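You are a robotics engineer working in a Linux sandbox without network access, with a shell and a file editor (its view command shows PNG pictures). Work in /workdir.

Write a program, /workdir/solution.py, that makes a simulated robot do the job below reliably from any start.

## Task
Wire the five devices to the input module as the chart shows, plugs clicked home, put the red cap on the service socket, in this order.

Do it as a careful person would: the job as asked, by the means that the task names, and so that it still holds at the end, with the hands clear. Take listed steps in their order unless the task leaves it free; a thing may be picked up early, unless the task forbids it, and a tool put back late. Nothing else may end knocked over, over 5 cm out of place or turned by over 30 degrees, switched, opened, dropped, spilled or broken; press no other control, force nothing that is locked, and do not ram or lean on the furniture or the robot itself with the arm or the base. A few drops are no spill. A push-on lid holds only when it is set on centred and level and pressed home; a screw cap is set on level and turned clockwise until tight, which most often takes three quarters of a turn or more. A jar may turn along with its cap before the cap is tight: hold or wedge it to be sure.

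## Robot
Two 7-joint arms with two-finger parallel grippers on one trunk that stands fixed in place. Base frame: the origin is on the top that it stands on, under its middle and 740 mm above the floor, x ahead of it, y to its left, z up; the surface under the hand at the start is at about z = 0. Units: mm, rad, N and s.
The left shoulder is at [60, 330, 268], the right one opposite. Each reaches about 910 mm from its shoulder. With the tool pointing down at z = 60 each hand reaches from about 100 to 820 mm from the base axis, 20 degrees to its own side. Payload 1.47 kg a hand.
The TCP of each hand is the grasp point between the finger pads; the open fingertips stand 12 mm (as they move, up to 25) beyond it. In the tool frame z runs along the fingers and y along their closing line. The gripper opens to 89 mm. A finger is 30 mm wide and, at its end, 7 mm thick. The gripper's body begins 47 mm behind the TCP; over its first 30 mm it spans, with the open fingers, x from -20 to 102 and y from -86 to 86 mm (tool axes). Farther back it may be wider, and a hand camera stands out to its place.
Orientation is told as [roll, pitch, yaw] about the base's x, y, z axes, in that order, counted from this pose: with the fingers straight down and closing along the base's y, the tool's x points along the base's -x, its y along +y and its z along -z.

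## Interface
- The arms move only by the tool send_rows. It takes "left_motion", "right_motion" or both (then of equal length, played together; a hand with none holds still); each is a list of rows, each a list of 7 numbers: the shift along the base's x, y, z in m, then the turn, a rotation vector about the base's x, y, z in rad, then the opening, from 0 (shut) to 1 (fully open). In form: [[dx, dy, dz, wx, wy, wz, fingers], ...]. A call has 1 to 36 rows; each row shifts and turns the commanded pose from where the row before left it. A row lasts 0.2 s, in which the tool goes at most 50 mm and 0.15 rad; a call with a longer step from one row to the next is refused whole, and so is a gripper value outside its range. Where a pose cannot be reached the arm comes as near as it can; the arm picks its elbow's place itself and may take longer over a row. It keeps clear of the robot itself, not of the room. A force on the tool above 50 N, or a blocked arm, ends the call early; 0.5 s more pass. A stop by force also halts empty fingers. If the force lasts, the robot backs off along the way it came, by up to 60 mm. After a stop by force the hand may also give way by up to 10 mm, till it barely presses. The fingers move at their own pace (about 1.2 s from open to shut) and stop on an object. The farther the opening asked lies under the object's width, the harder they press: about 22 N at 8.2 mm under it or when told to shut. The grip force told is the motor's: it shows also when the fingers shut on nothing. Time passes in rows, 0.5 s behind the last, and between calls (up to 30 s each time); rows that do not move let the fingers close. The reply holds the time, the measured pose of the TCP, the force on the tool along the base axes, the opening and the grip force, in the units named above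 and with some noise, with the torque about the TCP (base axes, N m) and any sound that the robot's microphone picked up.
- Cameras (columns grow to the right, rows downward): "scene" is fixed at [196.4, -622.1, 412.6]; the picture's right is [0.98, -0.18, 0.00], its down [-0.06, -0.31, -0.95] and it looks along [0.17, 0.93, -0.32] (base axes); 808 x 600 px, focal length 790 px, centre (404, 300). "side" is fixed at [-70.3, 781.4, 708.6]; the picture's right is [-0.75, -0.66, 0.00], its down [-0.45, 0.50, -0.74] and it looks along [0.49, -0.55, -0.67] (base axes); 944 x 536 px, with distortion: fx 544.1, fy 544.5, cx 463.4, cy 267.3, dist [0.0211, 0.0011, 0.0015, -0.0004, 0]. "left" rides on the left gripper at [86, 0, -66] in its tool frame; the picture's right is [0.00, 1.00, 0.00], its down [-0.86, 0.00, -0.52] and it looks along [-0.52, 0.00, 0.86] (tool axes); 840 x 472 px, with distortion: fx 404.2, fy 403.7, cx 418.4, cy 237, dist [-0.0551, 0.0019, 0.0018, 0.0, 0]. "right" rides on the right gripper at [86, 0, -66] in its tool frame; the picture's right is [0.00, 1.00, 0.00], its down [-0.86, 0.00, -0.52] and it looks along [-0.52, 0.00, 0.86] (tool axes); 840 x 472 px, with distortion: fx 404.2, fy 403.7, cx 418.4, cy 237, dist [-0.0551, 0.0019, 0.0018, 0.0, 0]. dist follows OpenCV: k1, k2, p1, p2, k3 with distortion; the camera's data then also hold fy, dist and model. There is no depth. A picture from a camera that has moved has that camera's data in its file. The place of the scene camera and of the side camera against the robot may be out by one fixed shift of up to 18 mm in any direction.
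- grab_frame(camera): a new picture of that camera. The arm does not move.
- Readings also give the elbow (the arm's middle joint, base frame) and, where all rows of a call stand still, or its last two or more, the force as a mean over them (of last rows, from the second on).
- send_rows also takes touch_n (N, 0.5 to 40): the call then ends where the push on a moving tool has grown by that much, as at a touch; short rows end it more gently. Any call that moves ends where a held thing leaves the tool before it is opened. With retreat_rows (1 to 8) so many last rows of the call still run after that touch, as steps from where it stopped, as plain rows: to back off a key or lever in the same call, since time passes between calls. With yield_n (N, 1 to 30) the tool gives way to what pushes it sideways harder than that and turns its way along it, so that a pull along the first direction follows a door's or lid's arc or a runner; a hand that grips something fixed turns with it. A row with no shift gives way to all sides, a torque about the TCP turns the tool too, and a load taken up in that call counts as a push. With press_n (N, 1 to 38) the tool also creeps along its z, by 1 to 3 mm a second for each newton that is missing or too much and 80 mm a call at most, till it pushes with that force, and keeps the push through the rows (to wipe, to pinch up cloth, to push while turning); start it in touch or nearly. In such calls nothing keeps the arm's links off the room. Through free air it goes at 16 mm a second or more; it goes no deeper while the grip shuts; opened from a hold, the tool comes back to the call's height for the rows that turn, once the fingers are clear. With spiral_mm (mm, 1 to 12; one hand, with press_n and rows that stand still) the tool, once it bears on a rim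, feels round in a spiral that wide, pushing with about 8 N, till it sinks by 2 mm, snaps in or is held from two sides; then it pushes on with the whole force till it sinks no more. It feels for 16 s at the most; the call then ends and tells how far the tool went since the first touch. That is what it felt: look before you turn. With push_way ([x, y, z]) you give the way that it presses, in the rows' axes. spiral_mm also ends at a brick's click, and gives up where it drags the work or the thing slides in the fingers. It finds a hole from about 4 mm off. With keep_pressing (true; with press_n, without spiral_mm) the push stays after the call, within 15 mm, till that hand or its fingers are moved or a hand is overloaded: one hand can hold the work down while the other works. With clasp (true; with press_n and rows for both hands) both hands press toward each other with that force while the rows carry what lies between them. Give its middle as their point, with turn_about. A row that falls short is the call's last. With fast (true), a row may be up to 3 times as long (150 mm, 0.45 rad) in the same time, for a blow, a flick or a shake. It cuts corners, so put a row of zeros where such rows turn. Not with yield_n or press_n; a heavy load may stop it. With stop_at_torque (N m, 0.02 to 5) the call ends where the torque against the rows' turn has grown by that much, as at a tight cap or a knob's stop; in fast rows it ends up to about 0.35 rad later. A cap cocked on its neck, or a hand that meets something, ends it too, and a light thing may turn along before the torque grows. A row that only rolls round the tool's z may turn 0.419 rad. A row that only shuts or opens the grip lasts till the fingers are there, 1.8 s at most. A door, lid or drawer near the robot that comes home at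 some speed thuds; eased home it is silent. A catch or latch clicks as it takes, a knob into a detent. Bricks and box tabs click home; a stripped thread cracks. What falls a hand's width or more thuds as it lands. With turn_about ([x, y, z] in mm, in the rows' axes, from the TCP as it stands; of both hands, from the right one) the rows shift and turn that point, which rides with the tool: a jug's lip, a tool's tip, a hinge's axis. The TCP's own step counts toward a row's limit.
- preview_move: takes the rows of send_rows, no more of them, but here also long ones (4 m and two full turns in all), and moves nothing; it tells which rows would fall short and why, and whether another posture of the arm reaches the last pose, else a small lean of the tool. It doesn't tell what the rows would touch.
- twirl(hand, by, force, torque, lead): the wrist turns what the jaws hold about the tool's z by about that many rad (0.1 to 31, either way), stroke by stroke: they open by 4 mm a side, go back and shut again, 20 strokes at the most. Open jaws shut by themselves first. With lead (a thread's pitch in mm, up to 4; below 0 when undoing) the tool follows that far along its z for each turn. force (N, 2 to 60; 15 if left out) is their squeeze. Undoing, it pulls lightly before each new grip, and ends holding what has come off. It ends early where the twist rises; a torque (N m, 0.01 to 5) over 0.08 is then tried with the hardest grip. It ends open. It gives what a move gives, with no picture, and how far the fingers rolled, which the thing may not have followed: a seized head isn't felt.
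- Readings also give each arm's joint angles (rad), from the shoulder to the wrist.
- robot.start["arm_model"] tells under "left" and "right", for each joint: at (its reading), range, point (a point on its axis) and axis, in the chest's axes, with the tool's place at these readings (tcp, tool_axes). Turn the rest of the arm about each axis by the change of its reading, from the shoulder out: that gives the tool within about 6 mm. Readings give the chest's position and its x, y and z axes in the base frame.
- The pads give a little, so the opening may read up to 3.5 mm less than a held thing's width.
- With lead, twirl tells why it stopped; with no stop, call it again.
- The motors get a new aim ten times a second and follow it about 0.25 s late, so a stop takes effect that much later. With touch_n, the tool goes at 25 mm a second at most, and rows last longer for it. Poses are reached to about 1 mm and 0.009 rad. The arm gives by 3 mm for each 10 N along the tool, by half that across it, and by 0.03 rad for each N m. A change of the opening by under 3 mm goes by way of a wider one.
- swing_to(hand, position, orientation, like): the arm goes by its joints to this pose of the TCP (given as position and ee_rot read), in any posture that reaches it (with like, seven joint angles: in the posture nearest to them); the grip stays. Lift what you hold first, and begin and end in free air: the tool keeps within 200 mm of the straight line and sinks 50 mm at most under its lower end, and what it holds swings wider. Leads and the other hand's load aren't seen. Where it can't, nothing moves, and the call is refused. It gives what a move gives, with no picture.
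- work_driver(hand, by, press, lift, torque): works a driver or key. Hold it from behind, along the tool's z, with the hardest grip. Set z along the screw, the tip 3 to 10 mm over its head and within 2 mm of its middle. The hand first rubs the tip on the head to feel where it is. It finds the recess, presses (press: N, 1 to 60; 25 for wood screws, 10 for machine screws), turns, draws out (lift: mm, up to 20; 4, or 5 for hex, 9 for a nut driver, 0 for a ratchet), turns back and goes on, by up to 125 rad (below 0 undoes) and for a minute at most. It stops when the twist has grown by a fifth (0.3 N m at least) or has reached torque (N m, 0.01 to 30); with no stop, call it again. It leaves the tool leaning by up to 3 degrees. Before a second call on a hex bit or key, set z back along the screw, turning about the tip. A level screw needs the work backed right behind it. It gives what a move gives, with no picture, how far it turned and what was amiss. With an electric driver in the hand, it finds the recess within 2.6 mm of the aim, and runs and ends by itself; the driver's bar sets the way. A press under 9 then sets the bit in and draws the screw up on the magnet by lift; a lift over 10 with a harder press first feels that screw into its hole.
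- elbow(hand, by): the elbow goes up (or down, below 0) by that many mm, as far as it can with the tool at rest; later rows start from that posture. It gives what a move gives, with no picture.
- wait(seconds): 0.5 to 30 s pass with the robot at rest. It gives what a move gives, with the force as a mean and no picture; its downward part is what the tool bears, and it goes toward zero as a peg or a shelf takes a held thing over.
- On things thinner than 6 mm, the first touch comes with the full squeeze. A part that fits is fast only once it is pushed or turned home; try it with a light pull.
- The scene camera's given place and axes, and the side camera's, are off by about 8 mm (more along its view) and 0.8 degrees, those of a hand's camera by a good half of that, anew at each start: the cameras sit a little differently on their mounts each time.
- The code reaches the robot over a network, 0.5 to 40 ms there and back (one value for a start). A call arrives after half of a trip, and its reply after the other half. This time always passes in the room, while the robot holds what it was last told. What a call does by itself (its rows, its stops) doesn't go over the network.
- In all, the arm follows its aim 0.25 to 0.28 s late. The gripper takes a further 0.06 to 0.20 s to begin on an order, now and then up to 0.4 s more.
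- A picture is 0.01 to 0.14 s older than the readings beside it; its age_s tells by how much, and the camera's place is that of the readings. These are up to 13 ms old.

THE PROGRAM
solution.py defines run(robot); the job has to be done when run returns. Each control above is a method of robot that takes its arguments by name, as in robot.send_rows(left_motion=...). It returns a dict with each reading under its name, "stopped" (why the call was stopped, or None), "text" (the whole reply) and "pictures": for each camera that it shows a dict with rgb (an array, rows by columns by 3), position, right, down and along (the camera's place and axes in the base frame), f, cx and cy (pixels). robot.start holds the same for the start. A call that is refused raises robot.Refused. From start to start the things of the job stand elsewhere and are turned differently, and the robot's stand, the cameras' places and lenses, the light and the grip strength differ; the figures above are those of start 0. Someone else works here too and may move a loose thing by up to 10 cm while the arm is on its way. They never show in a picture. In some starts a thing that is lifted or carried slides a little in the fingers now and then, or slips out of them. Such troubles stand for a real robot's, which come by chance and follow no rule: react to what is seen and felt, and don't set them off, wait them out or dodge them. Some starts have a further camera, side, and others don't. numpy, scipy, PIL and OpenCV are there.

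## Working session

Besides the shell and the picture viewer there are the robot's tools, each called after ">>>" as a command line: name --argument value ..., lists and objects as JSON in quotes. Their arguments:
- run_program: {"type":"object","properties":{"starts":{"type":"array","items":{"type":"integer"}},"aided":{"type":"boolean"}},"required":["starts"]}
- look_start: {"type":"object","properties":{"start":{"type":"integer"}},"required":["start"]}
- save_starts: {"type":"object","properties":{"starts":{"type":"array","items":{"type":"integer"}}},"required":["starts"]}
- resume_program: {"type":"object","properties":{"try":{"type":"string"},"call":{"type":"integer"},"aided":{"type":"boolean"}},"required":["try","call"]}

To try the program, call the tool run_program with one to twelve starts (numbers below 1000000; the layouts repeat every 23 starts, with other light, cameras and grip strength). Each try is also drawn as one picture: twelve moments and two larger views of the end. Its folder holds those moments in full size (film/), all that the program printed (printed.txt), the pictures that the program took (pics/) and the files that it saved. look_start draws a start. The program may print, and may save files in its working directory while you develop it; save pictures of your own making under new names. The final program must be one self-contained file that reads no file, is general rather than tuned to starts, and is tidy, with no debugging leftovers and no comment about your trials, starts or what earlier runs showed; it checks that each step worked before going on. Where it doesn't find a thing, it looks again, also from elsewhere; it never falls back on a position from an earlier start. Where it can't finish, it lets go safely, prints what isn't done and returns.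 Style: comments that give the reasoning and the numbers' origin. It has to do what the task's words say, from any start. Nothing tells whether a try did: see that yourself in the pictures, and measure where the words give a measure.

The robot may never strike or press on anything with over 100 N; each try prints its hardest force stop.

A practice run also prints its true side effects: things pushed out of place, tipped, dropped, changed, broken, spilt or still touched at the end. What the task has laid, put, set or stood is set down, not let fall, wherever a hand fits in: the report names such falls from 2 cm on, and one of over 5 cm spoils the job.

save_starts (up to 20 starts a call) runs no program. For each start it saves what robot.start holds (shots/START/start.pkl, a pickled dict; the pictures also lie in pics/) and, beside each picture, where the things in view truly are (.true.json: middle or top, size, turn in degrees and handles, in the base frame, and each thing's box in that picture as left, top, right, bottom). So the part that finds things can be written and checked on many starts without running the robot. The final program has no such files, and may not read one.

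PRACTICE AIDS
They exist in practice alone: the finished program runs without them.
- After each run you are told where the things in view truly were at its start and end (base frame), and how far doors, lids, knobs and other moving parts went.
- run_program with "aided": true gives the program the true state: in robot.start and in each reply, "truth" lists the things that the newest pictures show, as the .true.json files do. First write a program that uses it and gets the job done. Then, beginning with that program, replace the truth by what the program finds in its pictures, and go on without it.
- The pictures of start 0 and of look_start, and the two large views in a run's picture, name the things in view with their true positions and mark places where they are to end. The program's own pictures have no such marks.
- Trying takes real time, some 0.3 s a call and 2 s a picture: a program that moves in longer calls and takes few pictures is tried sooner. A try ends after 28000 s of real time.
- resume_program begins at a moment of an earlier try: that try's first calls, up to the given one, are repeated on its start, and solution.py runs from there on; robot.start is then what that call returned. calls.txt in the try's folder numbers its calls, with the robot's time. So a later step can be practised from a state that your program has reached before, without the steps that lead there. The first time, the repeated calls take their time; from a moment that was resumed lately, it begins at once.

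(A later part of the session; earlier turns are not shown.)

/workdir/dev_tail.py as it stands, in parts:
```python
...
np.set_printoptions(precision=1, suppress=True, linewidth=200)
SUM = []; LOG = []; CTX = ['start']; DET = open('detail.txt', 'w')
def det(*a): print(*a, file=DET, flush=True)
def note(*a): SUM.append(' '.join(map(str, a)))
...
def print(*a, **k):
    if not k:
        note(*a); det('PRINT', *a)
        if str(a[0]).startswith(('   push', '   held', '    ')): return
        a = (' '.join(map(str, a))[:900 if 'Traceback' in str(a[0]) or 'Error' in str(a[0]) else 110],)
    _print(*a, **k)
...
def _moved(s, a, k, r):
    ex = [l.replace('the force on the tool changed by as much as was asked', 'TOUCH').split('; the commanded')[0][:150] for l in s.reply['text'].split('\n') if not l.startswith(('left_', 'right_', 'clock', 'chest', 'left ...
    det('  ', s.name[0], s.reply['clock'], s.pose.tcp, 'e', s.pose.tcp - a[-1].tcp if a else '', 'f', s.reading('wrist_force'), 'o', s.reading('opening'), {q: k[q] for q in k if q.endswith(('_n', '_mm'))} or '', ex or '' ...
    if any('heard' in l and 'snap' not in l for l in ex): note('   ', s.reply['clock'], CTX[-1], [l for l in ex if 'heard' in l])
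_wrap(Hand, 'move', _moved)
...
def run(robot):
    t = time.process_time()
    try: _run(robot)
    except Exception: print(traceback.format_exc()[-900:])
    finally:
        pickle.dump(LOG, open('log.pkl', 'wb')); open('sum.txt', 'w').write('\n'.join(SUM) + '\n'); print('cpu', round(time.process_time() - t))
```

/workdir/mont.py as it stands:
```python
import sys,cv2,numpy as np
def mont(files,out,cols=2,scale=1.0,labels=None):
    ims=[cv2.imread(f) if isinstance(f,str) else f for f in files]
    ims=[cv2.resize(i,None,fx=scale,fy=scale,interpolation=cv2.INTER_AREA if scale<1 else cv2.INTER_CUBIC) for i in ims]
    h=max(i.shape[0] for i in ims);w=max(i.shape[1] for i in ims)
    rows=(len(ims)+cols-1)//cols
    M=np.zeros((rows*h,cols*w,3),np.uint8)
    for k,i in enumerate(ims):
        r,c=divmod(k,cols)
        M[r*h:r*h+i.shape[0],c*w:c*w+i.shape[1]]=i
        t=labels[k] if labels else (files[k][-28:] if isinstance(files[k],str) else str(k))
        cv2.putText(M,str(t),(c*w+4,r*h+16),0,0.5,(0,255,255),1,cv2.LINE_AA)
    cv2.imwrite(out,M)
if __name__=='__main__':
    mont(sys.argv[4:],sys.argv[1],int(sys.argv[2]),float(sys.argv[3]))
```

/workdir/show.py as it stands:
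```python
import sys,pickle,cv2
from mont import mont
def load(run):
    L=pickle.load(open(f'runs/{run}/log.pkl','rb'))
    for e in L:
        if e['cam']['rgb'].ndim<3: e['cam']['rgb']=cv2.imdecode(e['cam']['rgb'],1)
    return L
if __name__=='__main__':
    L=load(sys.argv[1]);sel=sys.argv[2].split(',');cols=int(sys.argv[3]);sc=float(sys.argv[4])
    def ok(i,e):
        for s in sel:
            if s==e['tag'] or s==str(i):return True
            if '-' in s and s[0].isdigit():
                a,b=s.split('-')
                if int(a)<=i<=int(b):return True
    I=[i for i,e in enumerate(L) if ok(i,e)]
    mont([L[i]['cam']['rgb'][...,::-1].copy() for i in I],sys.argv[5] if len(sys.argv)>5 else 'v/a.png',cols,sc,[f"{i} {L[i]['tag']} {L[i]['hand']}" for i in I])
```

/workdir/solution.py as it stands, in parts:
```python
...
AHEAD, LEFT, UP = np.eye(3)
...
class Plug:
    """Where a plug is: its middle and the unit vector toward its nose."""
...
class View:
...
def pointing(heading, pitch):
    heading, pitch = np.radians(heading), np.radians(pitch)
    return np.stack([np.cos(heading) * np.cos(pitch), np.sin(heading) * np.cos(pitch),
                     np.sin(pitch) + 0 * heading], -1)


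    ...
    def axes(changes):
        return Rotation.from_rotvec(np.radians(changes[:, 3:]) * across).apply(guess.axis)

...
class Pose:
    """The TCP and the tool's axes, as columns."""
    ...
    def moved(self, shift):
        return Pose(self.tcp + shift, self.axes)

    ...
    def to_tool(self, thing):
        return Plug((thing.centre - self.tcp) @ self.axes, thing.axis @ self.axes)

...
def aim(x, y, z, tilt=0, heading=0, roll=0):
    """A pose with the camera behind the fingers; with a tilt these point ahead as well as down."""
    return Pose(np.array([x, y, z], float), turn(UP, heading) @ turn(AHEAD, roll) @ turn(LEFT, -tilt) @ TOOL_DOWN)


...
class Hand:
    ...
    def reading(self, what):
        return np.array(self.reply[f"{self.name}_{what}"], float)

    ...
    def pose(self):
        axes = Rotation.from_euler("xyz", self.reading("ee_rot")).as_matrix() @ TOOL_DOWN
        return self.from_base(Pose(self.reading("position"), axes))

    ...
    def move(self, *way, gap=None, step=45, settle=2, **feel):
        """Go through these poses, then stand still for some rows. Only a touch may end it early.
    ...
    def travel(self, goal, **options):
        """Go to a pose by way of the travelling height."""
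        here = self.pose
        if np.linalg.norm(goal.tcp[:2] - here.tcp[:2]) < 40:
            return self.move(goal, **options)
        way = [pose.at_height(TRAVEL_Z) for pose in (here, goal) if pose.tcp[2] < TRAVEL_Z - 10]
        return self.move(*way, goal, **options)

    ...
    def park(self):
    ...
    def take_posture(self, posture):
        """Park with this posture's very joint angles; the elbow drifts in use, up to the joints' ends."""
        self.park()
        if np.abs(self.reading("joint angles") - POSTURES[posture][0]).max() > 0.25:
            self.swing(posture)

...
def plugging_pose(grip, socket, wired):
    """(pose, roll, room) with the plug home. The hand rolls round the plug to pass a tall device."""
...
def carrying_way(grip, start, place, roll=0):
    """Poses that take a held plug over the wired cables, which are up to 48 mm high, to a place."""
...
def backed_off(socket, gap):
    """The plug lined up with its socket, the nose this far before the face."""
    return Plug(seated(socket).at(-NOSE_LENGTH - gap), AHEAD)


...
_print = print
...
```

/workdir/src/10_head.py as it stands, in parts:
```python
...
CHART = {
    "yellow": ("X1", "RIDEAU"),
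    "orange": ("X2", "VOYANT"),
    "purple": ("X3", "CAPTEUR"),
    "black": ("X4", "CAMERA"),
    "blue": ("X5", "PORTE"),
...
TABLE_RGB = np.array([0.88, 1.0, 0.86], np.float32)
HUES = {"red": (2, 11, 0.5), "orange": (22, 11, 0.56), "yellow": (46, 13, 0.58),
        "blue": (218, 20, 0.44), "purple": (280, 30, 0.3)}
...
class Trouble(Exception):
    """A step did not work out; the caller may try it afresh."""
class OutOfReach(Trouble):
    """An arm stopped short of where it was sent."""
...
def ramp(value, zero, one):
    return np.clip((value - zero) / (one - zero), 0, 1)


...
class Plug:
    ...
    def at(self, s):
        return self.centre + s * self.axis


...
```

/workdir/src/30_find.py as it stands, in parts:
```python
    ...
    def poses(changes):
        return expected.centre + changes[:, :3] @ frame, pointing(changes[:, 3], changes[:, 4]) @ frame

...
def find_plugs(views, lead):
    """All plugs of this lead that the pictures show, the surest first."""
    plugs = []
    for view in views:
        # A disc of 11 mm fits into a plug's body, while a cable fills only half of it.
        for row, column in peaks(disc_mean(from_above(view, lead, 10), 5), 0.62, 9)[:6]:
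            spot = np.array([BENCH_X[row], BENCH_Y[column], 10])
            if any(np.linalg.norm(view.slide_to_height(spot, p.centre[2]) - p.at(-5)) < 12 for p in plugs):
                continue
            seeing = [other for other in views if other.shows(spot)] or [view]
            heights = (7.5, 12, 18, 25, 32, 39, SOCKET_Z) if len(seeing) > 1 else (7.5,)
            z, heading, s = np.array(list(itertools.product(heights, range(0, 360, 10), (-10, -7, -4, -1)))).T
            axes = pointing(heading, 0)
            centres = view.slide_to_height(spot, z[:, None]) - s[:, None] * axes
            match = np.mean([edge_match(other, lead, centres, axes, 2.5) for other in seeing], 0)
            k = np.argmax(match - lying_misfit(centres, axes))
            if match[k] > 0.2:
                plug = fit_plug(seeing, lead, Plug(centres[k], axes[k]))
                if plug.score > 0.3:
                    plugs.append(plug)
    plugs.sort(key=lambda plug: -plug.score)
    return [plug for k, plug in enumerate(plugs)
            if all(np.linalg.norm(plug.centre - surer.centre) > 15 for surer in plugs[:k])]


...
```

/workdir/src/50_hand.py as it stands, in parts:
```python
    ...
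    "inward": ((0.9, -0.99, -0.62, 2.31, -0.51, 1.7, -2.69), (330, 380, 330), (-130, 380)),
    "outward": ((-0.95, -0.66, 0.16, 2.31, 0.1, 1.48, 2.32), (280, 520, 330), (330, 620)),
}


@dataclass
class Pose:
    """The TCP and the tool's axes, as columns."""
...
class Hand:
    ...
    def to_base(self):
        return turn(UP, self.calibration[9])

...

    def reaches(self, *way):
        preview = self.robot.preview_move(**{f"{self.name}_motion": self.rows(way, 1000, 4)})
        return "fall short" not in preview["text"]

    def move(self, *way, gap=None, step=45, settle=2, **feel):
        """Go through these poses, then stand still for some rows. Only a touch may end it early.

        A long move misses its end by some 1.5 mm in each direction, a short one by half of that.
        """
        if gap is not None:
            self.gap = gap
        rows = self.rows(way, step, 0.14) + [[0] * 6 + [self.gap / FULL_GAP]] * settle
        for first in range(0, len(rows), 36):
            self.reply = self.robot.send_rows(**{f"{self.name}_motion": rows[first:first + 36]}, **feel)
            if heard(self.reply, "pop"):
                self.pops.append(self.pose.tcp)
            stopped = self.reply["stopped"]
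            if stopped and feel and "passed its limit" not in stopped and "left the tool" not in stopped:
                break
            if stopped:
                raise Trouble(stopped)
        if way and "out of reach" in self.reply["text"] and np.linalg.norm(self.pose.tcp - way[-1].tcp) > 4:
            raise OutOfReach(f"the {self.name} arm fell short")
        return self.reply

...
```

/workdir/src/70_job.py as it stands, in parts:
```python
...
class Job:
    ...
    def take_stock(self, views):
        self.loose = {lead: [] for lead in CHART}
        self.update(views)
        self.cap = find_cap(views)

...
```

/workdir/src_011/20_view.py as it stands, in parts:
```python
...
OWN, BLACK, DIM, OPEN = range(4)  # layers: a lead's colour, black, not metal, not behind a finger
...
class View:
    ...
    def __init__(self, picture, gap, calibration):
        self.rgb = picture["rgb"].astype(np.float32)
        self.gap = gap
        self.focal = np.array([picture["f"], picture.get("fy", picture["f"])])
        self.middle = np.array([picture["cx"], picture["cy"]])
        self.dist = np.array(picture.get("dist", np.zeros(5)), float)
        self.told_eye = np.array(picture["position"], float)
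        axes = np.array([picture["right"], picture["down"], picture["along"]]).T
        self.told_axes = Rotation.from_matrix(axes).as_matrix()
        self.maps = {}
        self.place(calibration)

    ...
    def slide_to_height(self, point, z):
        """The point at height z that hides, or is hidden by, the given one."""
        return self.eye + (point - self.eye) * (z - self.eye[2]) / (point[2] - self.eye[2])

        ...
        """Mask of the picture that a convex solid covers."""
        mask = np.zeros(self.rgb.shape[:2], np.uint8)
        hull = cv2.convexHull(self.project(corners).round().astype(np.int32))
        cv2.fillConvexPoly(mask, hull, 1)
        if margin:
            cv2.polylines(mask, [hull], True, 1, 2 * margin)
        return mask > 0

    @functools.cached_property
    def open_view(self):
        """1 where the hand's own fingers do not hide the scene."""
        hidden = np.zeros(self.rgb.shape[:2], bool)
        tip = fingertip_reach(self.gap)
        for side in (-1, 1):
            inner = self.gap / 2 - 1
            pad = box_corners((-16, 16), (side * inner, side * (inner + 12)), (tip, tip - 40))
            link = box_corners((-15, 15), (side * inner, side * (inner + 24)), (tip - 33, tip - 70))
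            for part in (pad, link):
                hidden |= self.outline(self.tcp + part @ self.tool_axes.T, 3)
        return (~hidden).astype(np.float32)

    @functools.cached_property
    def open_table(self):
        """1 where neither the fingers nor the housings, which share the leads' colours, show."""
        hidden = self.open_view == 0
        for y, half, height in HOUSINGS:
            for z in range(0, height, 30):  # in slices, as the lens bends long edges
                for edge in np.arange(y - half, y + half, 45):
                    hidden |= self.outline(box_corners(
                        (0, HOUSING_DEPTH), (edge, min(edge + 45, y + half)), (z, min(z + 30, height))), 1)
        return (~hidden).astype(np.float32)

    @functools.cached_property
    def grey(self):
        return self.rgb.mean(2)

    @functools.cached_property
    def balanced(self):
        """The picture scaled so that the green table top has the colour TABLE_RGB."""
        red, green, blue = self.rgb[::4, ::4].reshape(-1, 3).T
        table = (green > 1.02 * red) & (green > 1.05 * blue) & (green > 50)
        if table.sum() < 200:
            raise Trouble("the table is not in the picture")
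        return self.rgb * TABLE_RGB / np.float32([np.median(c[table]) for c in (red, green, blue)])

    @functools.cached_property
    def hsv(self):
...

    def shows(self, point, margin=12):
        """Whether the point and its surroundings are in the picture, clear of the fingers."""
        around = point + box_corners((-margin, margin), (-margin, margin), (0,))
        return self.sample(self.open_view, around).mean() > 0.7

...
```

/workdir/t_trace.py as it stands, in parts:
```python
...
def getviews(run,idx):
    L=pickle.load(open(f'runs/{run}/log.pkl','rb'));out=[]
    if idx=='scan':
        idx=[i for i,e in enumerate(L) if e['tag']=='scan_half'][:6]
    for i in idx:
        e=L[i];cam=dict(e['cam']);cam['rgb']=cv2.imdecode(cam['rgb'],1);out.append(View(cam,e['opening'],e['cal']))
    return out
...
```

```bash
cd /workdir && grep -n -E "^ *2(4|5)[0-9]" runs/015_start10/calls.txt | cut -c1-200 | head -30; ls runs/015_start10 runs/015_start10/pics | head -30; grep -n "posture" runs/015_start10/detail.txt | cut -c1-150
```

```text
240:240 431.0 s send_rows
241:241 433.1 s send_rows
242:242 434.3 s send_rows
243:243 435.6 s send_rows
244:244 438.7 s send_rows
245:245 440.2 s swing_to
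246:246 440.2 s preview_move
247:247 442.6 s send_rows
248:248 442.6 s grab_frame
249:249 444.0 s send_rows
250:250 444.0 s grab_frame
251:251 449.9 s preview_move
252:252 451.0 s preview_move
253:253 453.2 s send_rows
254:254 455.3 s send_rows
255:255 457.3 s send_rows
256:256 458.6 s send_rows
257:257 461.5 s send_rows
258:258 462.3 s send_rows
259:259 464.0 s send_rows
runs/015_start10:
calls.txt
detail.txt
film
film.png
log.pkl
pics
printed.txt
solution.py
sum.txt

runs/015_start10/pics:
000_left.json
000_left.png
000_right.json
000_right.png
000_scene.json
000_scene.png
000_side.json
000_side.png
006_left.json
006_left.png
009_left.json
009_left.png
013_left.json
013_left.png
016_left.json
016_left.png
019_left.json
019_left.png
3:   posture left ('inward',) 4.5 [0.89, -0.98, -0.62, 2.31, -0.51, 1.7, -2.7]
24:   posture right ('inward',) 3.3 [1.06, -1.09, -0.67, 2.3, -0.6, 1.78, -2.58]
52:   posture right ('inward',) 63.2 [0.88, -0.98, -0.62, 2.31, -0.5, 1.7, -2.71]
73:   posture right ('inward',) 85.3 [0.74, -0.91, -0.56, 2.33, -0.44, 1.63, -2.79]
82:   posture left ('inward',) 93.6 [0.89, -0.98, -0.62, 2.31, -0.51, 1.7, -2.7]
96:   posture left ('inward',) 119.6 [0.96, -1.02, -0.65, 2.3, -0.54, 1.73, -2.66]
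105:   posture right ('inward',) 92.5 [0.82, -0.94, -0.59, 2.31, -0.47, 1.67, -2.75]
119:   posture right ('inward',) 153.1 [0.88, -0.98, -0.62, 2.31, -0.5, 1.7, -2.7]
128:   posture left ('inward',) 126.9 [1.0, -1.05, -0.66, 2.3, -0.57, 1.75, -2.62]
143:   posture right ('inward',) 161.6 [0.92, -0.99, -0.63, 2.3, -0.52, 1.71, -2.68]
170:   posture right ('inward',) 227.1 [0.91, -1.0, -0.62, 2.31, -0.52, 1.7, -2.68]
198:   posture right ('inward',) 262.5 [0.99, -1.04, -0.65, 2.3, -0.56, 1.75, -2.62]
227:   posture left ('inward',) 191.0 [1.07, -1.1, -0.67, 2.29, -0.6, 1.79, -2.57]
240:   posture left ('inward',) 306.5 [1.1, -1.12, -0.68, 2.29, -0.61, 1.81, -2.55]
268:   posture left ('inward',) 331.8 [1.12, -1.12, -0.68, 2.28, -0.63, 1.82, -2.54]
292:   posture left ('inward',) 364.5 [0.88, -0.98, -0.62, 2.31, -0.51, 1.7, -2.7]
303:   posture left ('inward',) 375.0 [0.92, -1.0, -0.63, 2.31, -0.52, 1.71, -2.68]
331:   posture left ('inward',) 406.9 [0.81, -0.94, -0.59, 2.32, -0.47, 1.66, -2.75]
363:   posture left ('inward',) 440.2 [0.89, -0.98, -0.62, 2.31, -0.51, 1.7, -2.7]
389:   posture left ('inward',) 470.1 [1.1, -1.11, -0.68, 2.28, -0.61, 1.81, -2.55]
419:   posture left ('inward',) 502.8 [0.99, -1.04, -0.65, 2.31, -0.56, 1.74, -2.63]
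450:   posture right ('inward',) 543.6 [0.89, -0.97, -0.62, 2.3, -0.51, 1.7, -2.7]
480:   posture right ('inward',) 575.8 [0.92, -0.99, -0.63, 2.3, -0.52, 1.71, -2.68]
512:   posture right ('inward',) 606.9 [0.78, -0.93, -0.57, 2.32, -0.45, 1.65, -2.77]
543:   posture left ('inward',) 542.5 [1.01, -1.08, -0.65, 2.31, -0.58, 1.76, -2.61]
571:   posture left ('inward',) 662.9 [0.88, -0.97, -0.62, 2.31, -0.5, 1.69, -2.71]
584:   posture left ('inward',) 668.5 [0.92, -1.0, -0.63, 2.31, -0.52, 1.71, -2.68]
600:   posture right ('inward',) 635.3 [0.75, -0.91, -0.57, 2.32, -0.44, 1.63, -2.8]
615:   posture right ('inward',) 681.5 [0.79, -0.93, -0.58, 2.32, -0.46, 1.65, -2.76]
```

View /workdir/runs/015_start10/film/08_396s.png

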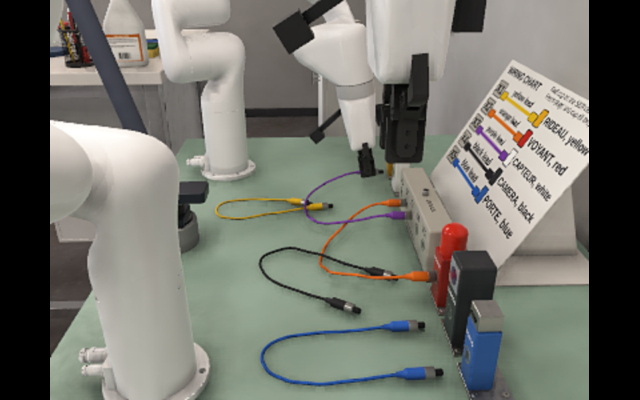

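View /workdir/start0/pics/000_side.png

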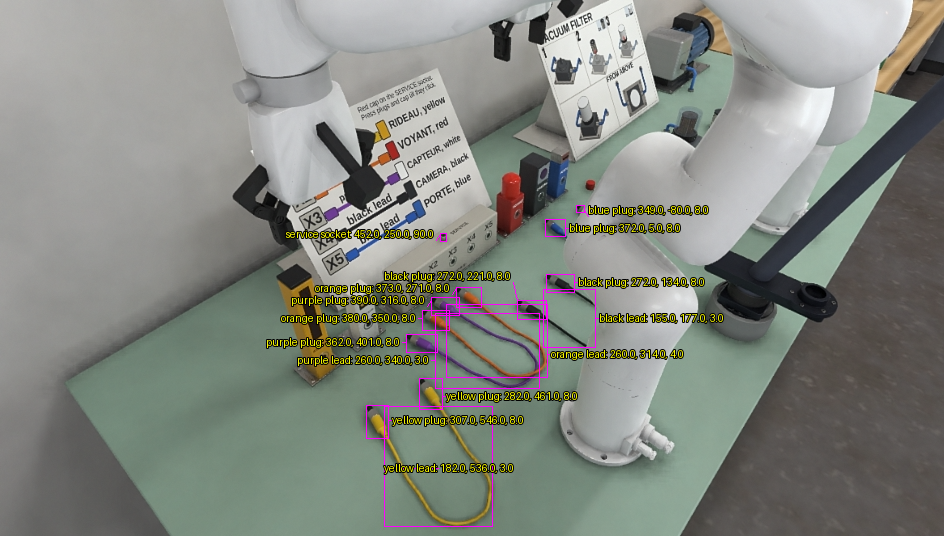

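```bash
cd /workdir && cat build.sh; cat exp3.py | head -30; cat t_trace.py | head -30; python3 - <<'E'
from show import load
import numpy as np
np.set_printoptions(precision=3,suppress=True)
L=load('015_start10')
for i in (62,63,64): print(i,L[i]['p'],L[i]['R'].tolist(),L[i]['cal'].tolist())
E
cat > t_mem.py <<'E'
import resource,sys
from t_trace import *
class R:
    start={};Refused=KeyError
m=lambda t:print(t,resource.getrusage(resource.RUSAGE_SELF).ru_maxrss//1024,'MB')
m('import')
V=getviews('015_start10','scan')[:6];m(f'views {len(V)}')
j=Job(R);j.take_stock(V);m('stock')
E
python3 t_mem.py
```

```text
#!/bin/sh
cd /workdir; cat src/*.py > solution.py
[ "$1" = final ] || cat dev_tail.py >> solution.py
python3 -m py_compile solution.py


_ph = Job.push_home
OFFS = itertools.cycle([(0, 3, 0), (0, 0, 3.5), (0, 0, -3.5), (0, -3, 2), (0, 0, 0), (0, -4, 0), (0, 2.5, -2.5), (0, 0, 5), (0, 0, -5), (0, 0, 0), (0,3,0)])
def ph(self, home, way, travel, feel=False):
    if travel < 10 or feel: return _ph(self, home, way, travel, feel)
    off = np.array(next(OFFS), float)
    self.hand.move(home.moved(-(travel - 1) * way + off), step=4)
    t = self.hand.reply['clock']; e = self.hand.pose.tcp - home.tcp
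    r = _ph(self, home, way, travel, True)
    note('   SPIRAL', e, r, round(self.hand.reply['clock'] - t, 1), self.hand.pose.tcp - home.tcp, self.hand.reading('wrist_force'), [l[:200] for l in self.hand.reply['text'].split('\n') if not l.startswith(('left_', 'right_', 'clock', 'chest', 'left j', 'right j', 'stops so'))])
    return r
Job.push_home = ph
import sys,pickle,glob,re,time,numpy as np,cv2
from mont import mont
exec(''.join(open(f).read() for f in sorted(glob.glob('src/*.py'))))
def getviews(run,idx):
    L=pickle.load(open(f'runs/{run}/log.pkl','rb'));out=[]
    if idx=='scan':
        idx=[i for i,e in enumerate(L) if e['tag']=='scan_half'][:6]
    for i in idx:
        e=L[i];cam=dict(e['cam']);cam['rgb']=cv2.imdecode(cam['rgb'],1);out.append(View(cam,e['opening'],e['cal']))
    return out
if __name__=='__main__':
  ims=[];labs=[]
  for a in sys.argv[1:]:
    run,sel=a.split(':');idx='scan' if sel=='scan' else [int(x) for x in sel.split(',')]
    V=getviews(run,idx);show=V[0] if sel!='scan' else V[0];im=show.rgb[...,::-1].astype(np.uint8).copy();t=0
    for lead in CHART:
        for p in [p for p in find_plugs(V,lead) if p.score>.45 and p.centre[0]<-8 and p.centre[2]<35][:2]:
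            t0=time.time();c=trace_cable(V,lead,p);cov=find_covers(V,lead,p,c);t+=time.time()-t0
            for q in show.project(c): cv2.circle(im,(int(q[0]),int(q[1])),1,(255,255,255),-1)
            q=show.project(p.at(NOSE+12));cv2.putText(im,' '.join(f'{k[:3]}{v:.0f}' for k,v in cov.items()),(int(q[0])-20,int(q[1])),0,.55,(0,255,255),2)
    ims.append(im);labs.append(f'{a} {t:.1f}s')
  mont(ims,'v/a.png',3,.75,labs)
62 [-129.272  169.212  175.494] [[-0.9498536235328275, 0.00592337824624004, -0.3126387811064222], [0.004141512119382608, 0.9999711784854907, 0.006363181256550825], [0.3126674619126883, 0.004749293472789718, -0.9498507790556298]] [-2.542122747706051, 6.3867090239577005, 7.5317085227878815, 0.23423380034218425, -0.06423230946877845, -0.08832520381589984, 429.6706831576911, 0.39393987933616975, 0.20606768889598448, 0.13522552401549537]
63 [-131.04    97.816  174.294] [[-0.9498593425621558, -0.003265193355283072, -0.31266046737594133], [-0.002507510412147342, 0.99999286475501, -0.0028253903449722883], [0.31266746191268835, -0.0018997240381448126, -0.9498607525893765]] [-2.542122747706051, 6.3867090239577005, 7.5317085227878815, 0.23423380034218425, -0.06423230946877845, -0.08832520381589984, 429.6706831576911, 0.39393987933616975, 0.20606768889598448, 0.13522552401549537]
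64 [-207.839  140.697   77.994] [[-0.9135177795373607, 0.3741725854117596, 0.15962500679846356], [0.36949718484602256, 0.9273459982422961, -0.05917119176477124], [-0.170167849078474, 0.004927054929526317, -0.9854027741333627]] [-2.542122747706051, 6.3867090239577005, 7.5317085227878815, 0.23423380034218425, -0.06423230946877845, -0.08832520381589984, 429.6706831576911, 0.39393987933616975, 0.20606768889598448, 0.13522552401549537]
import 95 MB
views 6 175 MB
stock 481 MB
```

```bash
cd /workdir && cat > exp4.py <<'E'


def run(robot):
    job = Job(robot); h = job.hands['left']; h.calibration[6:10] = (429.7, .4, .2, .135)
    job.hands['right'].park(); h.take_posture('inward')
    def show(t): _print(t, h.pose.tcp, 'elbow', h.reading('elbow'), h.reading('joint angles').round(2).tolist(), [l[:90] for l in h.reply['text'].split('\n') if 'leant' in l])
    h.travel(aim(-130, 169, 175, -18)); h.travel(aim(-130, 98, 175, -18)); show('look')
    R = np.array([[-0.9135177795373607, 0.3741725854117596, 0.15962500679846356], [0.36949718484602256, 0.9273459982422961, -0.05917119176477124], [-0.170167849078474, 0.004927054929526317, -0.9854027741333627]])
    g = Pose(np.array([-209.6, 140.7, 27.5]), R)
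    grip = g.to_tool(Plug(np.array([-200, 137, 7.]), pointing(-22, 0)))
    h.travel(g.moved(52 * UP), gap=0); show('hover')
    h.move(Pose(np.array([-234.7, 151.6, 50]), R)); show('back')
    _, roll, _ = plugging_pose(grip, 'RIDEAU', {'CAPTEUR'}); _print('roll', roll)
    way = carrying_way(grip, Pose(np.array([-234.7, 151.6, 29.5]), R), backed_off('RIDEAU', 22), roll)
    h.move(way[0]); show('up')
    a, b = way[0], way[1]
    try:
        for s in np.linspace(.15, 1, 8):
            h.move(Pose(a.tcp + s * (b.tcp - a.tcp), Rotation.from_rotvec(s * Rotation.from_matrix(b.axes @ a.axes.T).as_rotvec()).as_matrix() @ a.axes), step=25, settle=0); show(round(s, 2))
            if 'leant' in h.reply['text']: break
    except Trouble as t: show(str(t)[:60])
    for c in ('side', 'scene'): robot.grab_frame(camera=c)
    _print(robot.start['arm_model']['left'])
E
./build.sh; cat exp4.py >> solution.py
```

```text
(no output)
```

>>> run_program --starts '[10]' --aided true

```text
start 10: the program ran to its end; ended at 18 s after 13 calls; force stops 0; side effects: none; picture: runs/016_start10/film.png
truly, at the start (base frame, mm): yellow lead middle [149.0, 148.0, 3.0]; yellow plug middle [260.0, 205.0, 8.0], turned -84.0 degrees; yellow plug middle [270.0, 117.0, 8.0], turned -84.0 degrees; orange lead middle [212.0, -56.0, 3.0]; orange plug middle [313.0, 17.0, 8.0], turned -75.0 degrees; orange plug middle [337.0, -67.0, 8.0], turned -76.0 degrees; purple lead middle [259.0, 162.0, 7.0]; purple plug middle [380.0, 188.0, 8.0], turned -101.0 degrees; purple plug middle [363.0, 101.0, 8.0], turned -101.0 degrees; black lead middle [229.0, -88.0, 4.0]; black plug middle [362.0, -125.0, 8.0], turned -119.0 degrees; black plug middle [284.0, -188.0, 8.0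], turned -125.0 degrees; blue lead middle [260.0, -301.0, 3.0]; blue plug middle [375.0, -253.0, 8.0], turned -88.0 degrees; blue plug middle [379.0, -340.0, 8.0], turned -88.0 degrees; service socket middle [452.0, 0.0, 90.0], turned -90.0 degrees
truly, at the end (base frame, mm): yellow lead middle [149.0, 148.0, 3.0]; yellow plug middle [260.0, 205.0, 8.0], turned -84.0 degrees; yellow plug middle [270.0, 117.0, 8.0], turned -84.0 degrees; orange lead middle [212.0, -56.0, 3.0]; orange plug middle [313.0, 17.0, 8.0], turned -75.0 degrees; orange plug middle [337.0, -67.0, 8.0], turned -76.0 degrees; purple lead middle [259.0, 162.0, 7.0]; purple plug middle [380.0, 188.0, 8.0], turned -101.0 degrees; purple plug middle [363.0, 101.0, 8.0], turned -101.0 degrees; black lead middle [229.0, -88.0, 4.0]; black plug middle [362.0, -125.0, 8.0], turned -119.0 degrees; black plug middle [284.0, -188.0, 8.0], turned -125.0 degrees; blue lead middle [260.0, -301.0, 3.0]; blue plug middle [375.0, -253.0, 8.0], turned -88.0 degrees; blue plug middle [379.0, -340.0, 8.0], turned -88.0 degrees; service socket middle [452.0, 0.0, 90.0], turned -90.0 degrees
look [-129.9   98.1  174.9] elbow [ 85.3 367.5 561.7] [1.34, -0.25, -0.67, 2.39, 0.06, 1.19, -2.45] []
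hover [-209.5  140.    78.2] elbow [ 18.9 465.5 528.9] [1.15, -0.66, -0.36, 3.1, -0.57, 0.58, -2.21] []
back [-235.   152.    50.5] elbow [117.9 535.8 476.2] [1.63, -0.89, -1.02, 3.13, -1.23, 0.85, -1.76] []
roll -30
up [-235.1  151.7   77.2] elbow [111.3 563.8 450.9] [1.61, -1.03, -0.9, 3.12, -1.07, 1.0, -1.84] []
0.15 [-213.2  173.2   78. ] elbow [ 79.  616.  343.6] [1.48, -1.37, -1.13, 3.16, -1.28, 1.23, -1.92] []
0.27 [-195.7  190.8   77.2] elbow [ 73.1 602.9 146.4] [1.42, -2.02, -1.46, 3.16, -1.57, 1.82, -2.01] []
the left arm fell short [-195.5  191.1   77.2] elbow [ 75.8 602.4 147.5] [1.43, -2.02, -1.45, 3.16, -1.57, 1.82, -2.0] []
{'at': [0.47909, -0.12252, 0.02059, 2.01184, 0.00262, 1.25227, -2.6433], 'range': [[-3.05433, 3.05433], [-2.02458, 2.05949], [-3.05433, 3.05433], [-0.05236, 3.15905], [-3.05433, 3.05433], [-1.65806, 3.10669], [-3.05433, 3.05433]], 'point': [[60.0, 330.0, 0.0], [60.0, 330.0, 0.0], [28.2, 346.5, 290.8], [73.9, 321.5, 297.3], [380.8, 154.2, 263.6], [380.8, 154.2, 263.6], [447.6, 117.8, 166.6]], 'axis': [[0.0, 0.0, -1.0], [0.4609, 0.8874, 0.0], [0.1085, -0.0564, -0.9925], [0.479, 0.8778, 0.0025], [-0.834, 0.4542, 0.3131], [0.4783, 0.8782, 0.0001], [0.0, -0.0001, 1.0]], 'slides': [False, False, False, False, False, False, False], 'tcp': [447.6, 117.9, 16.8], 'tool_axes': [[-1.0, 0.0004, 0.0], [0.0004, 1.0, 0.0001], [0.0, 0.0001, -1.0]]}
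```

```bash
cd /workdir && cat > t_wr.py <<'E'
import glob,pickle,numpy as np,collections
from scipy.spatial.transform import Rotation
out=collections.defaultdict(list)
for f in sorted(glob.glob('runs/01[0135]*/log.pkl')):
    for i,e in enumerate(pickle.load(open(f,'rb'))):
        c=e['cal'];Rz=Rotation.from_euler('z',c[9],degrees=True).as_matrix()
        W=Rz@(e['p']-247*e['R'][:,2])+c[6:9];S=np.array([60,330 if e['hand']=='left' else -330,268])
        d=np.linalg.norm(W-S)
        if d<235: out[f.split('/')[1]].append((i,e['tag'],round(d)))
for k,v in out.items(): print(k,v)
E
python3 t_wr.py
python3 - <<'E'
from t_trace import *
V=getviews('015_start10','scan')
for lead in CHART:
    print(lead,[(p.centre.round().tolist(),round(p.score,2)) for p in find_plugs(V,lead)])
E
python3 show.py 015_start10 $(python3 -c "
import pickle;L=pickle.load(open('runs/015_start10/log.pkl','rb'));print(','.join([str(i) for i,e in enumerate(L) if e['tag']=='scan_half'][:6]))") 3 .6
```

```text
011_start10 [(9, 'calibrate', 235)]
011_start12 [(18, 'pick_cap', 232)]
011_start13 [(2, 'calibrate', 229)]
011_start15 [(2, 'calibrate', 174), (28, 'pick', 195), (56, 'pick', 230), (89, 'pick', 234), (97, 'pick', 192), (102, 'pick', 185), (107, 'pick', 186), (112, 'pick', 187), (117, 'pick', 188), (122, 'pick', 184), (127, 'pick', 185), (132, 'pick', 190)]
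011_start17 [(2, 'calibrate', 228), (51, 'plug_in', 234)]
011_start4 [(9, 'calibrate', 234)]
013_start1 [(4, 'calibrate', 175)]
013_start10 [(9, 'calibrate', 234), (39, 'pick', 230)]
015_start10 [(9, 'calibrate', 233), (64, 'pick', 220)]
yellow [([-169.0, 205.0, 7.0], np.float32(0.88)), ([-160.0, 118.0, 7.0], np.float32(0.86))]
orange [([-117.0, 17.0, 7.0], np.float32(0.92)), ([-92.0, -67.0, 8.0], np.float32(0.91)), ([-140.0, 15.0, 7.0], np.float32(0.35))]
purple [([-49.0, 190.0, 7.0], np.float32(0.9)), ([-66.0, 102.0, 7.0], np.float32(0.86))]
black [([-68.0, -125.0, 7.0], np.float32(0.81)), ([-155.0, -181.0, 8.0], np.float32(0.41)), ([0.0, -324.0, 7.0], np.float32(0.34)), ([-50.0, -132.0, 8.0], np.float32(0.33)), ([-128.0, -197.0, 8.0], np.float32(0.31)), ([-253.0, -97.0, 7.0], np.float32(0.3))]
blue [([-55.0, -253.0, 7.0], np.float32(0.91)), ([-62.0, -341.0, 7.0], np.float32(0.42))]
```

View /workdir/v/a.png

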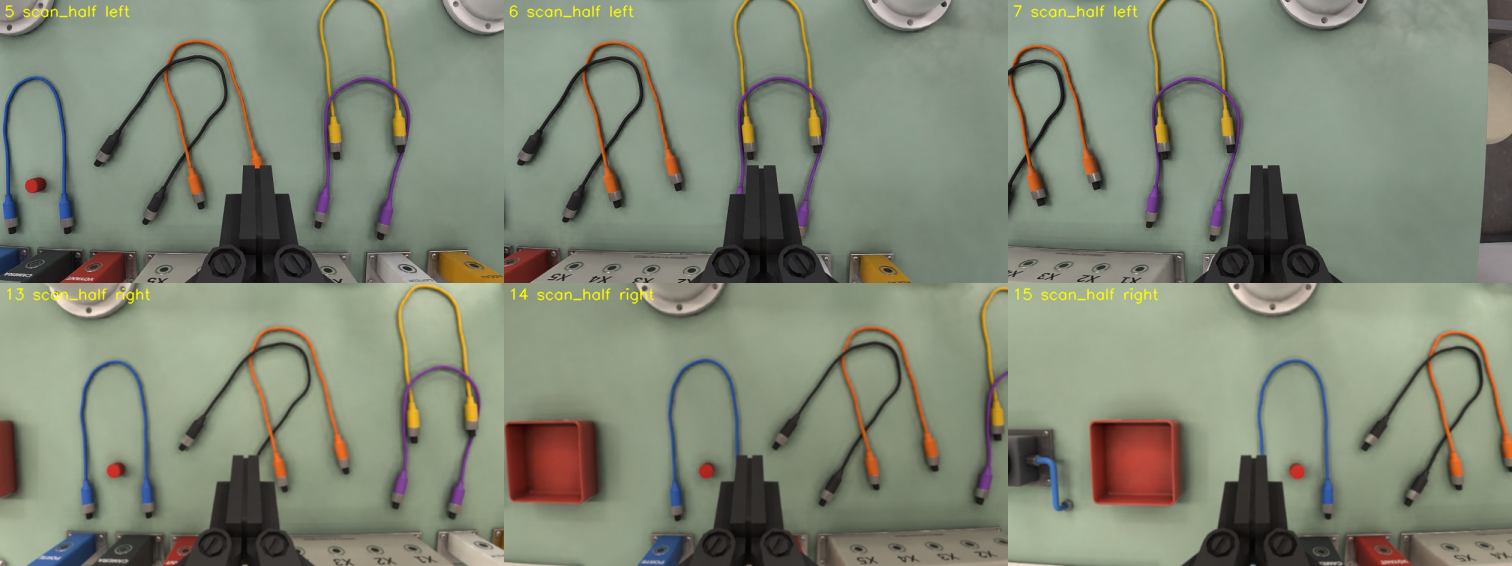

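```bash
cd /workdir && python3 - <<'E'
import re
def sub(f,a,b,n=1):
    s=open(f).read();assert s.count(a)>=1,(f,a);open(f,'w').write(s.replace(a,b) if n==0 else s.replace(a,b,n))
f='src/20_view.py'
sub(f,'self.rgb = picture["rgb"].astype(np.float32)','self.rgb = picture["rgb"]')
sub(f,'        self.maps = {}\n','        self.stacked = None, None\n')
s=open(f).read()
a=s.index('    @functools.cached_property\n    def grey');b=s.index('    def shows(self')
s=s[:a]+'''    @functools.cached_property
    def grey(self):
        return self.rgb.mean(2, dtype=np.float32)

    @functools.cached_property
    def colours(self):
        """For each colour, how much each pixel looks like it, from 0 to 1."""
        red, green, blue = self.rgb[::4, ::4].reshape(-1, 3).T
        table = (green > 1.02 * red) & (green > 1.05 * blue) & (green > 50)
        if table.sum() < 200:
            raise Trouble("the table is not in the picture")
        balanced = self.rgb * (TABLE_RGB / np.float32([np.median(c[table]) for c in (red, green, blue)]))
        hue, saturation, value = cv2.split(cv2.cvtColor(cv2.GaussianBlur(balanced, (0, 0), 0.6), cv2.COLOR_RGB2HSV))
        maps = {name: (ramp(np.abs((hue - middle + 180) % 360 - 180), 1.3 * stray, 0.8 * stray)
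                       * ramp(saturation * value / (value + 0.02), edge - 0.19, edge + 0.19))
                for name, (middle, stray, edge) in HUES.items()}
        # Black plastic has about 0.3 of the table's brightness. Shadows can be nearly as dark, but
        # keep the table's excess of green, 0.13.
        red, green, blue = cv2.split(cv2.GaussianBlur(balanced, (0, 0), 0.8))
        greenness = (green - (red + blue) / 2) / (green + 0.05)
        maps["black"] = ramp(value, 0.8, 0.36) * ramp(greenness, 0.11, 0.055) * ramp(saturation * value, 0.17, 0.1)
        maps["dim"] = ramp(balanced.min(2), 0.55, 0.1)  # any plastic, as against the bright nut
        return maps

    def layers(self, lead):
        """The maps OWN, BLACK, DIM and OPEN, stacked for one look-up; only the latest stack is kept."""
        if self.stacked[0] != lead:
            self.stacked = lead, cv2.merge([self.colours[name] for name in (lead, "black", "dim")] + [self.open_view])
        return self.stacked[1]

'''+s[b:]
open(f,'w').write(s)
for f in ('src/30_find.py',):
    s=open(f).read();s=re.sub(r'\.colour\(([^()]*)\)',r'.colours[\1]',s);open(f,'w').write(s)
f='src/30_find.py'
sub(f,'''            if any(np.linalg.norm(view.slide_to_height(spot, p.centre[2]) - p.at(-5)) < 12 for p in plugs):
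                continue''','''            if any(np.linalg.norm(view.slide_to_height(spot, plug.centre[2]) - plug.at(-5)) < 14
                   for plug in plugs if plug.score > 0.65):
                continue''')
sub(f,'(-10, -7, -4, -1)))).T','range(-16, 3, 3)))).T')
f='src/50_hand.py'
sub(f,'''    "outward": ((-0.95, -0.66, 0.16, 2.31, 0.1, 1.48, 2.32), (280, 520, 330), (330, 620)),
}
''','''    "outward": ((-0.95, -0.66, 0.16, 2.31, 0.1, 1.48, 2.32), (280, 520, 330), (330, 620)),
}
# The elbow is folded as far as it goes when the wrist, 247 mm behind the TCP in the arm's model, is
# 215 mm from the shoulder. To come nearer still, the arm drops its elbow toward the table.
LEFT_SHOULDER, WRIST_BEHIND, LEAST_FOLD = np.array([60.0, 330, 268]), 247.0, 212.0
''')
sub(f,'''    def reaches(self, *way):
        preview = self.robot.preview_move(**{f"{self.name}_motion": self.rows(way, 1000, 4)})
        return "fall short" not in preview["text"]
''','''    def fold(self, *way):
        """The least distance of the wrist from its shoulder on the way through these poses."""
        wrists = np.array([pose.tcp - WRIST_BEHIND * pose.axes[:, 2] for pose in way])
        between = np.linspace(wrists[:-1], wrists[1:], 12) @ self.to_base.T + self.calibration[6:9]
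        return np.linalg.norm(between - LEFT_SHOULDER * (1, self.side, 1), axis=2).min()

    def reaches(self, *way):
        if self.fold(way[0], *way) < LEAST_FOLD:
            return False
        preview = self.robot.preview_move(**{f"{self.name}_motion": self.rows(way, 1000, 4)})
        return "fall short" not in preview["text"]
''')
sub(f,'''        if gap is not None:
            self.gap = gap
        rows =''','''        if way and self.fold(self.pose, *way) < min(LEAST_FOLD - 10, self.fold(self.pose, self.pose) - 2):
            raise OutOfReach(f"the {self.name} hand would come too near its shoulder")
        if gap is not None:
            self.gap = gap
        rows =''')
E
grep -n "colour(" src/*.py t_*.py dev_tail.py | head; python3 t_mem.py
cat > t_rec.py <<'E'
# recall of the first stock on logged scans
from t_trace import *
class R:
    start={};Refused=KeyError
for run in sys.argv[1:]:
    V=getviews(run,'scan');t=time.time();o={l:[round(float(p.score),2) for p in find_plugs(V,l) if p.centre[0]<-8][:3] for l in CHART}
    print(run,round(time.time()-t,1),o)
E
python3 t_rec.py 015_start10 011_start10 011_start12 011_start13 011_start15 011_start17 011_start4 013_start1
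```

```text
t_map.py:7:    for n,c in dict(yellow=(0,255,255),orange=(0,128,255),purple=(255,0,200),blue=(255,100,0),black=(255,255,255),red=(0,0,255),table=(0,60,0)).items():m+=v.colour(n)[...,None]*np.float32(c)
t_prof.py:17:                    acc.append(v.sample(v.colour(lead),G));accb.append(v.sample(v.colour('black'),G));accg.append(v.sample(v.balanced,G))
import 95 MB
views 6 153 MB
stock 298 MB
015_start10 18.7 {'yellow': [0.88, 0.86], 'orange': [0.92, 0.91], 'purple': [0.9, 0.86], 'black': [0.82, 0.81, 0.33], 'blue': [0.91, 0.91]}
011_start10 19.2 {'yellow': [0.91, 0.88], 'orange': [0.92, 0.91], 'purple': [0.93, 0.88], 'black': [0.81, 0.8, 0.35], 'blue': [0.93, 0.92]}
011_start12 13.7 {'yellow': [0.87, 0.86], 'orange': [0.91, 0.9], 'purple': [0.88, 0.86], 'black': [0.83, 0.77, 0.36], 'blue': [0.96, 0.9, 0.37]}
011_start13 14.1 {'yellow': [0.91, 0.87], 'orange': [0.92, 0.83], 'purple': [0.92, 0.87], 'black': [0.75, 0.74, 0.35], 'blue': [0.93, 0.89]}
011_start15 15.6 {'yellow': [0.91, 0.9], 'orange': [0.88, 0.88], 'purple': [0.9, 0.87], 'black': [0.78, 0.69, 0.35], 'blue': [0.91, 0.88]}
011_start17 13.0 {'yellow': [0.9, 0.88], 'orange': [0.87, 0.85], 'purple': [0.91, 0.89], 'black': [0.8, 0.79, 0.33], 'blue': [0.92, 0.88]}
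011_start4 13.8 {'yellow': [0.93, 0.92], 'orange': [0.94, 0.89], 'purple': [0.91, 0.89], 'black': [0.87, 0.81, 0.32], 'blue': [0.97, 0.9]}
013_start1 15.1 {'yellow': [0.88, 0.8], 'orange': [0.91, 0.89], 'purple': [0.92, 0.88], 'black': [0.82, 0.8, 0.31], 'blue': [0.94, 0.93]}
```

```bash
cd /workdir && python3 - <<'E'
s=open('dev_tail.py').read()
s=s.replace("print('cpu', round(time.process_time() - t))","print('cpu', round(time.process_time() - t), 'MB', __import__('resource').getrusage(0).ru_maxrss // 1024, 'min', round((time.time() - T0) / 60))")
s=s.replace("SUM = []; LOG","T0 = time.time(); SUM = []; LOG")
s=s.replace("'right joints', 'stops so far'))]","'right joints', 'stops so far', 'hardest press'))]")
s=s.replace("    if any('heard' in l and 'snap' not in l for l in ex): note('   ', s.reply['clock'], CTX[-1], [l for l in ex if 'heard' in l])","    if any('heard' in l and 'snap' not in l or 'leant' in l for l in ex): note('   ', s.reply['clock'], CTX[-1], [l for l in ex if 'heard' in l or 'leant' in l])\n    if s.reading('elbow')[2] < 330: note('    elbow low', s.reading('elbow'), CTX[-1], s.pose.tcp)")
open('dev_tail.py','w').write(s)
E
./build.sh; python3 chk.py; rm -rf runs/014_* runs/016_*; find runs -maxdepth 2 -name pics -path '*00[0-9]_*' | xargs rm -rf
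```

```text
undefined set()
unused set()
attr? set()
long [] 1710
```

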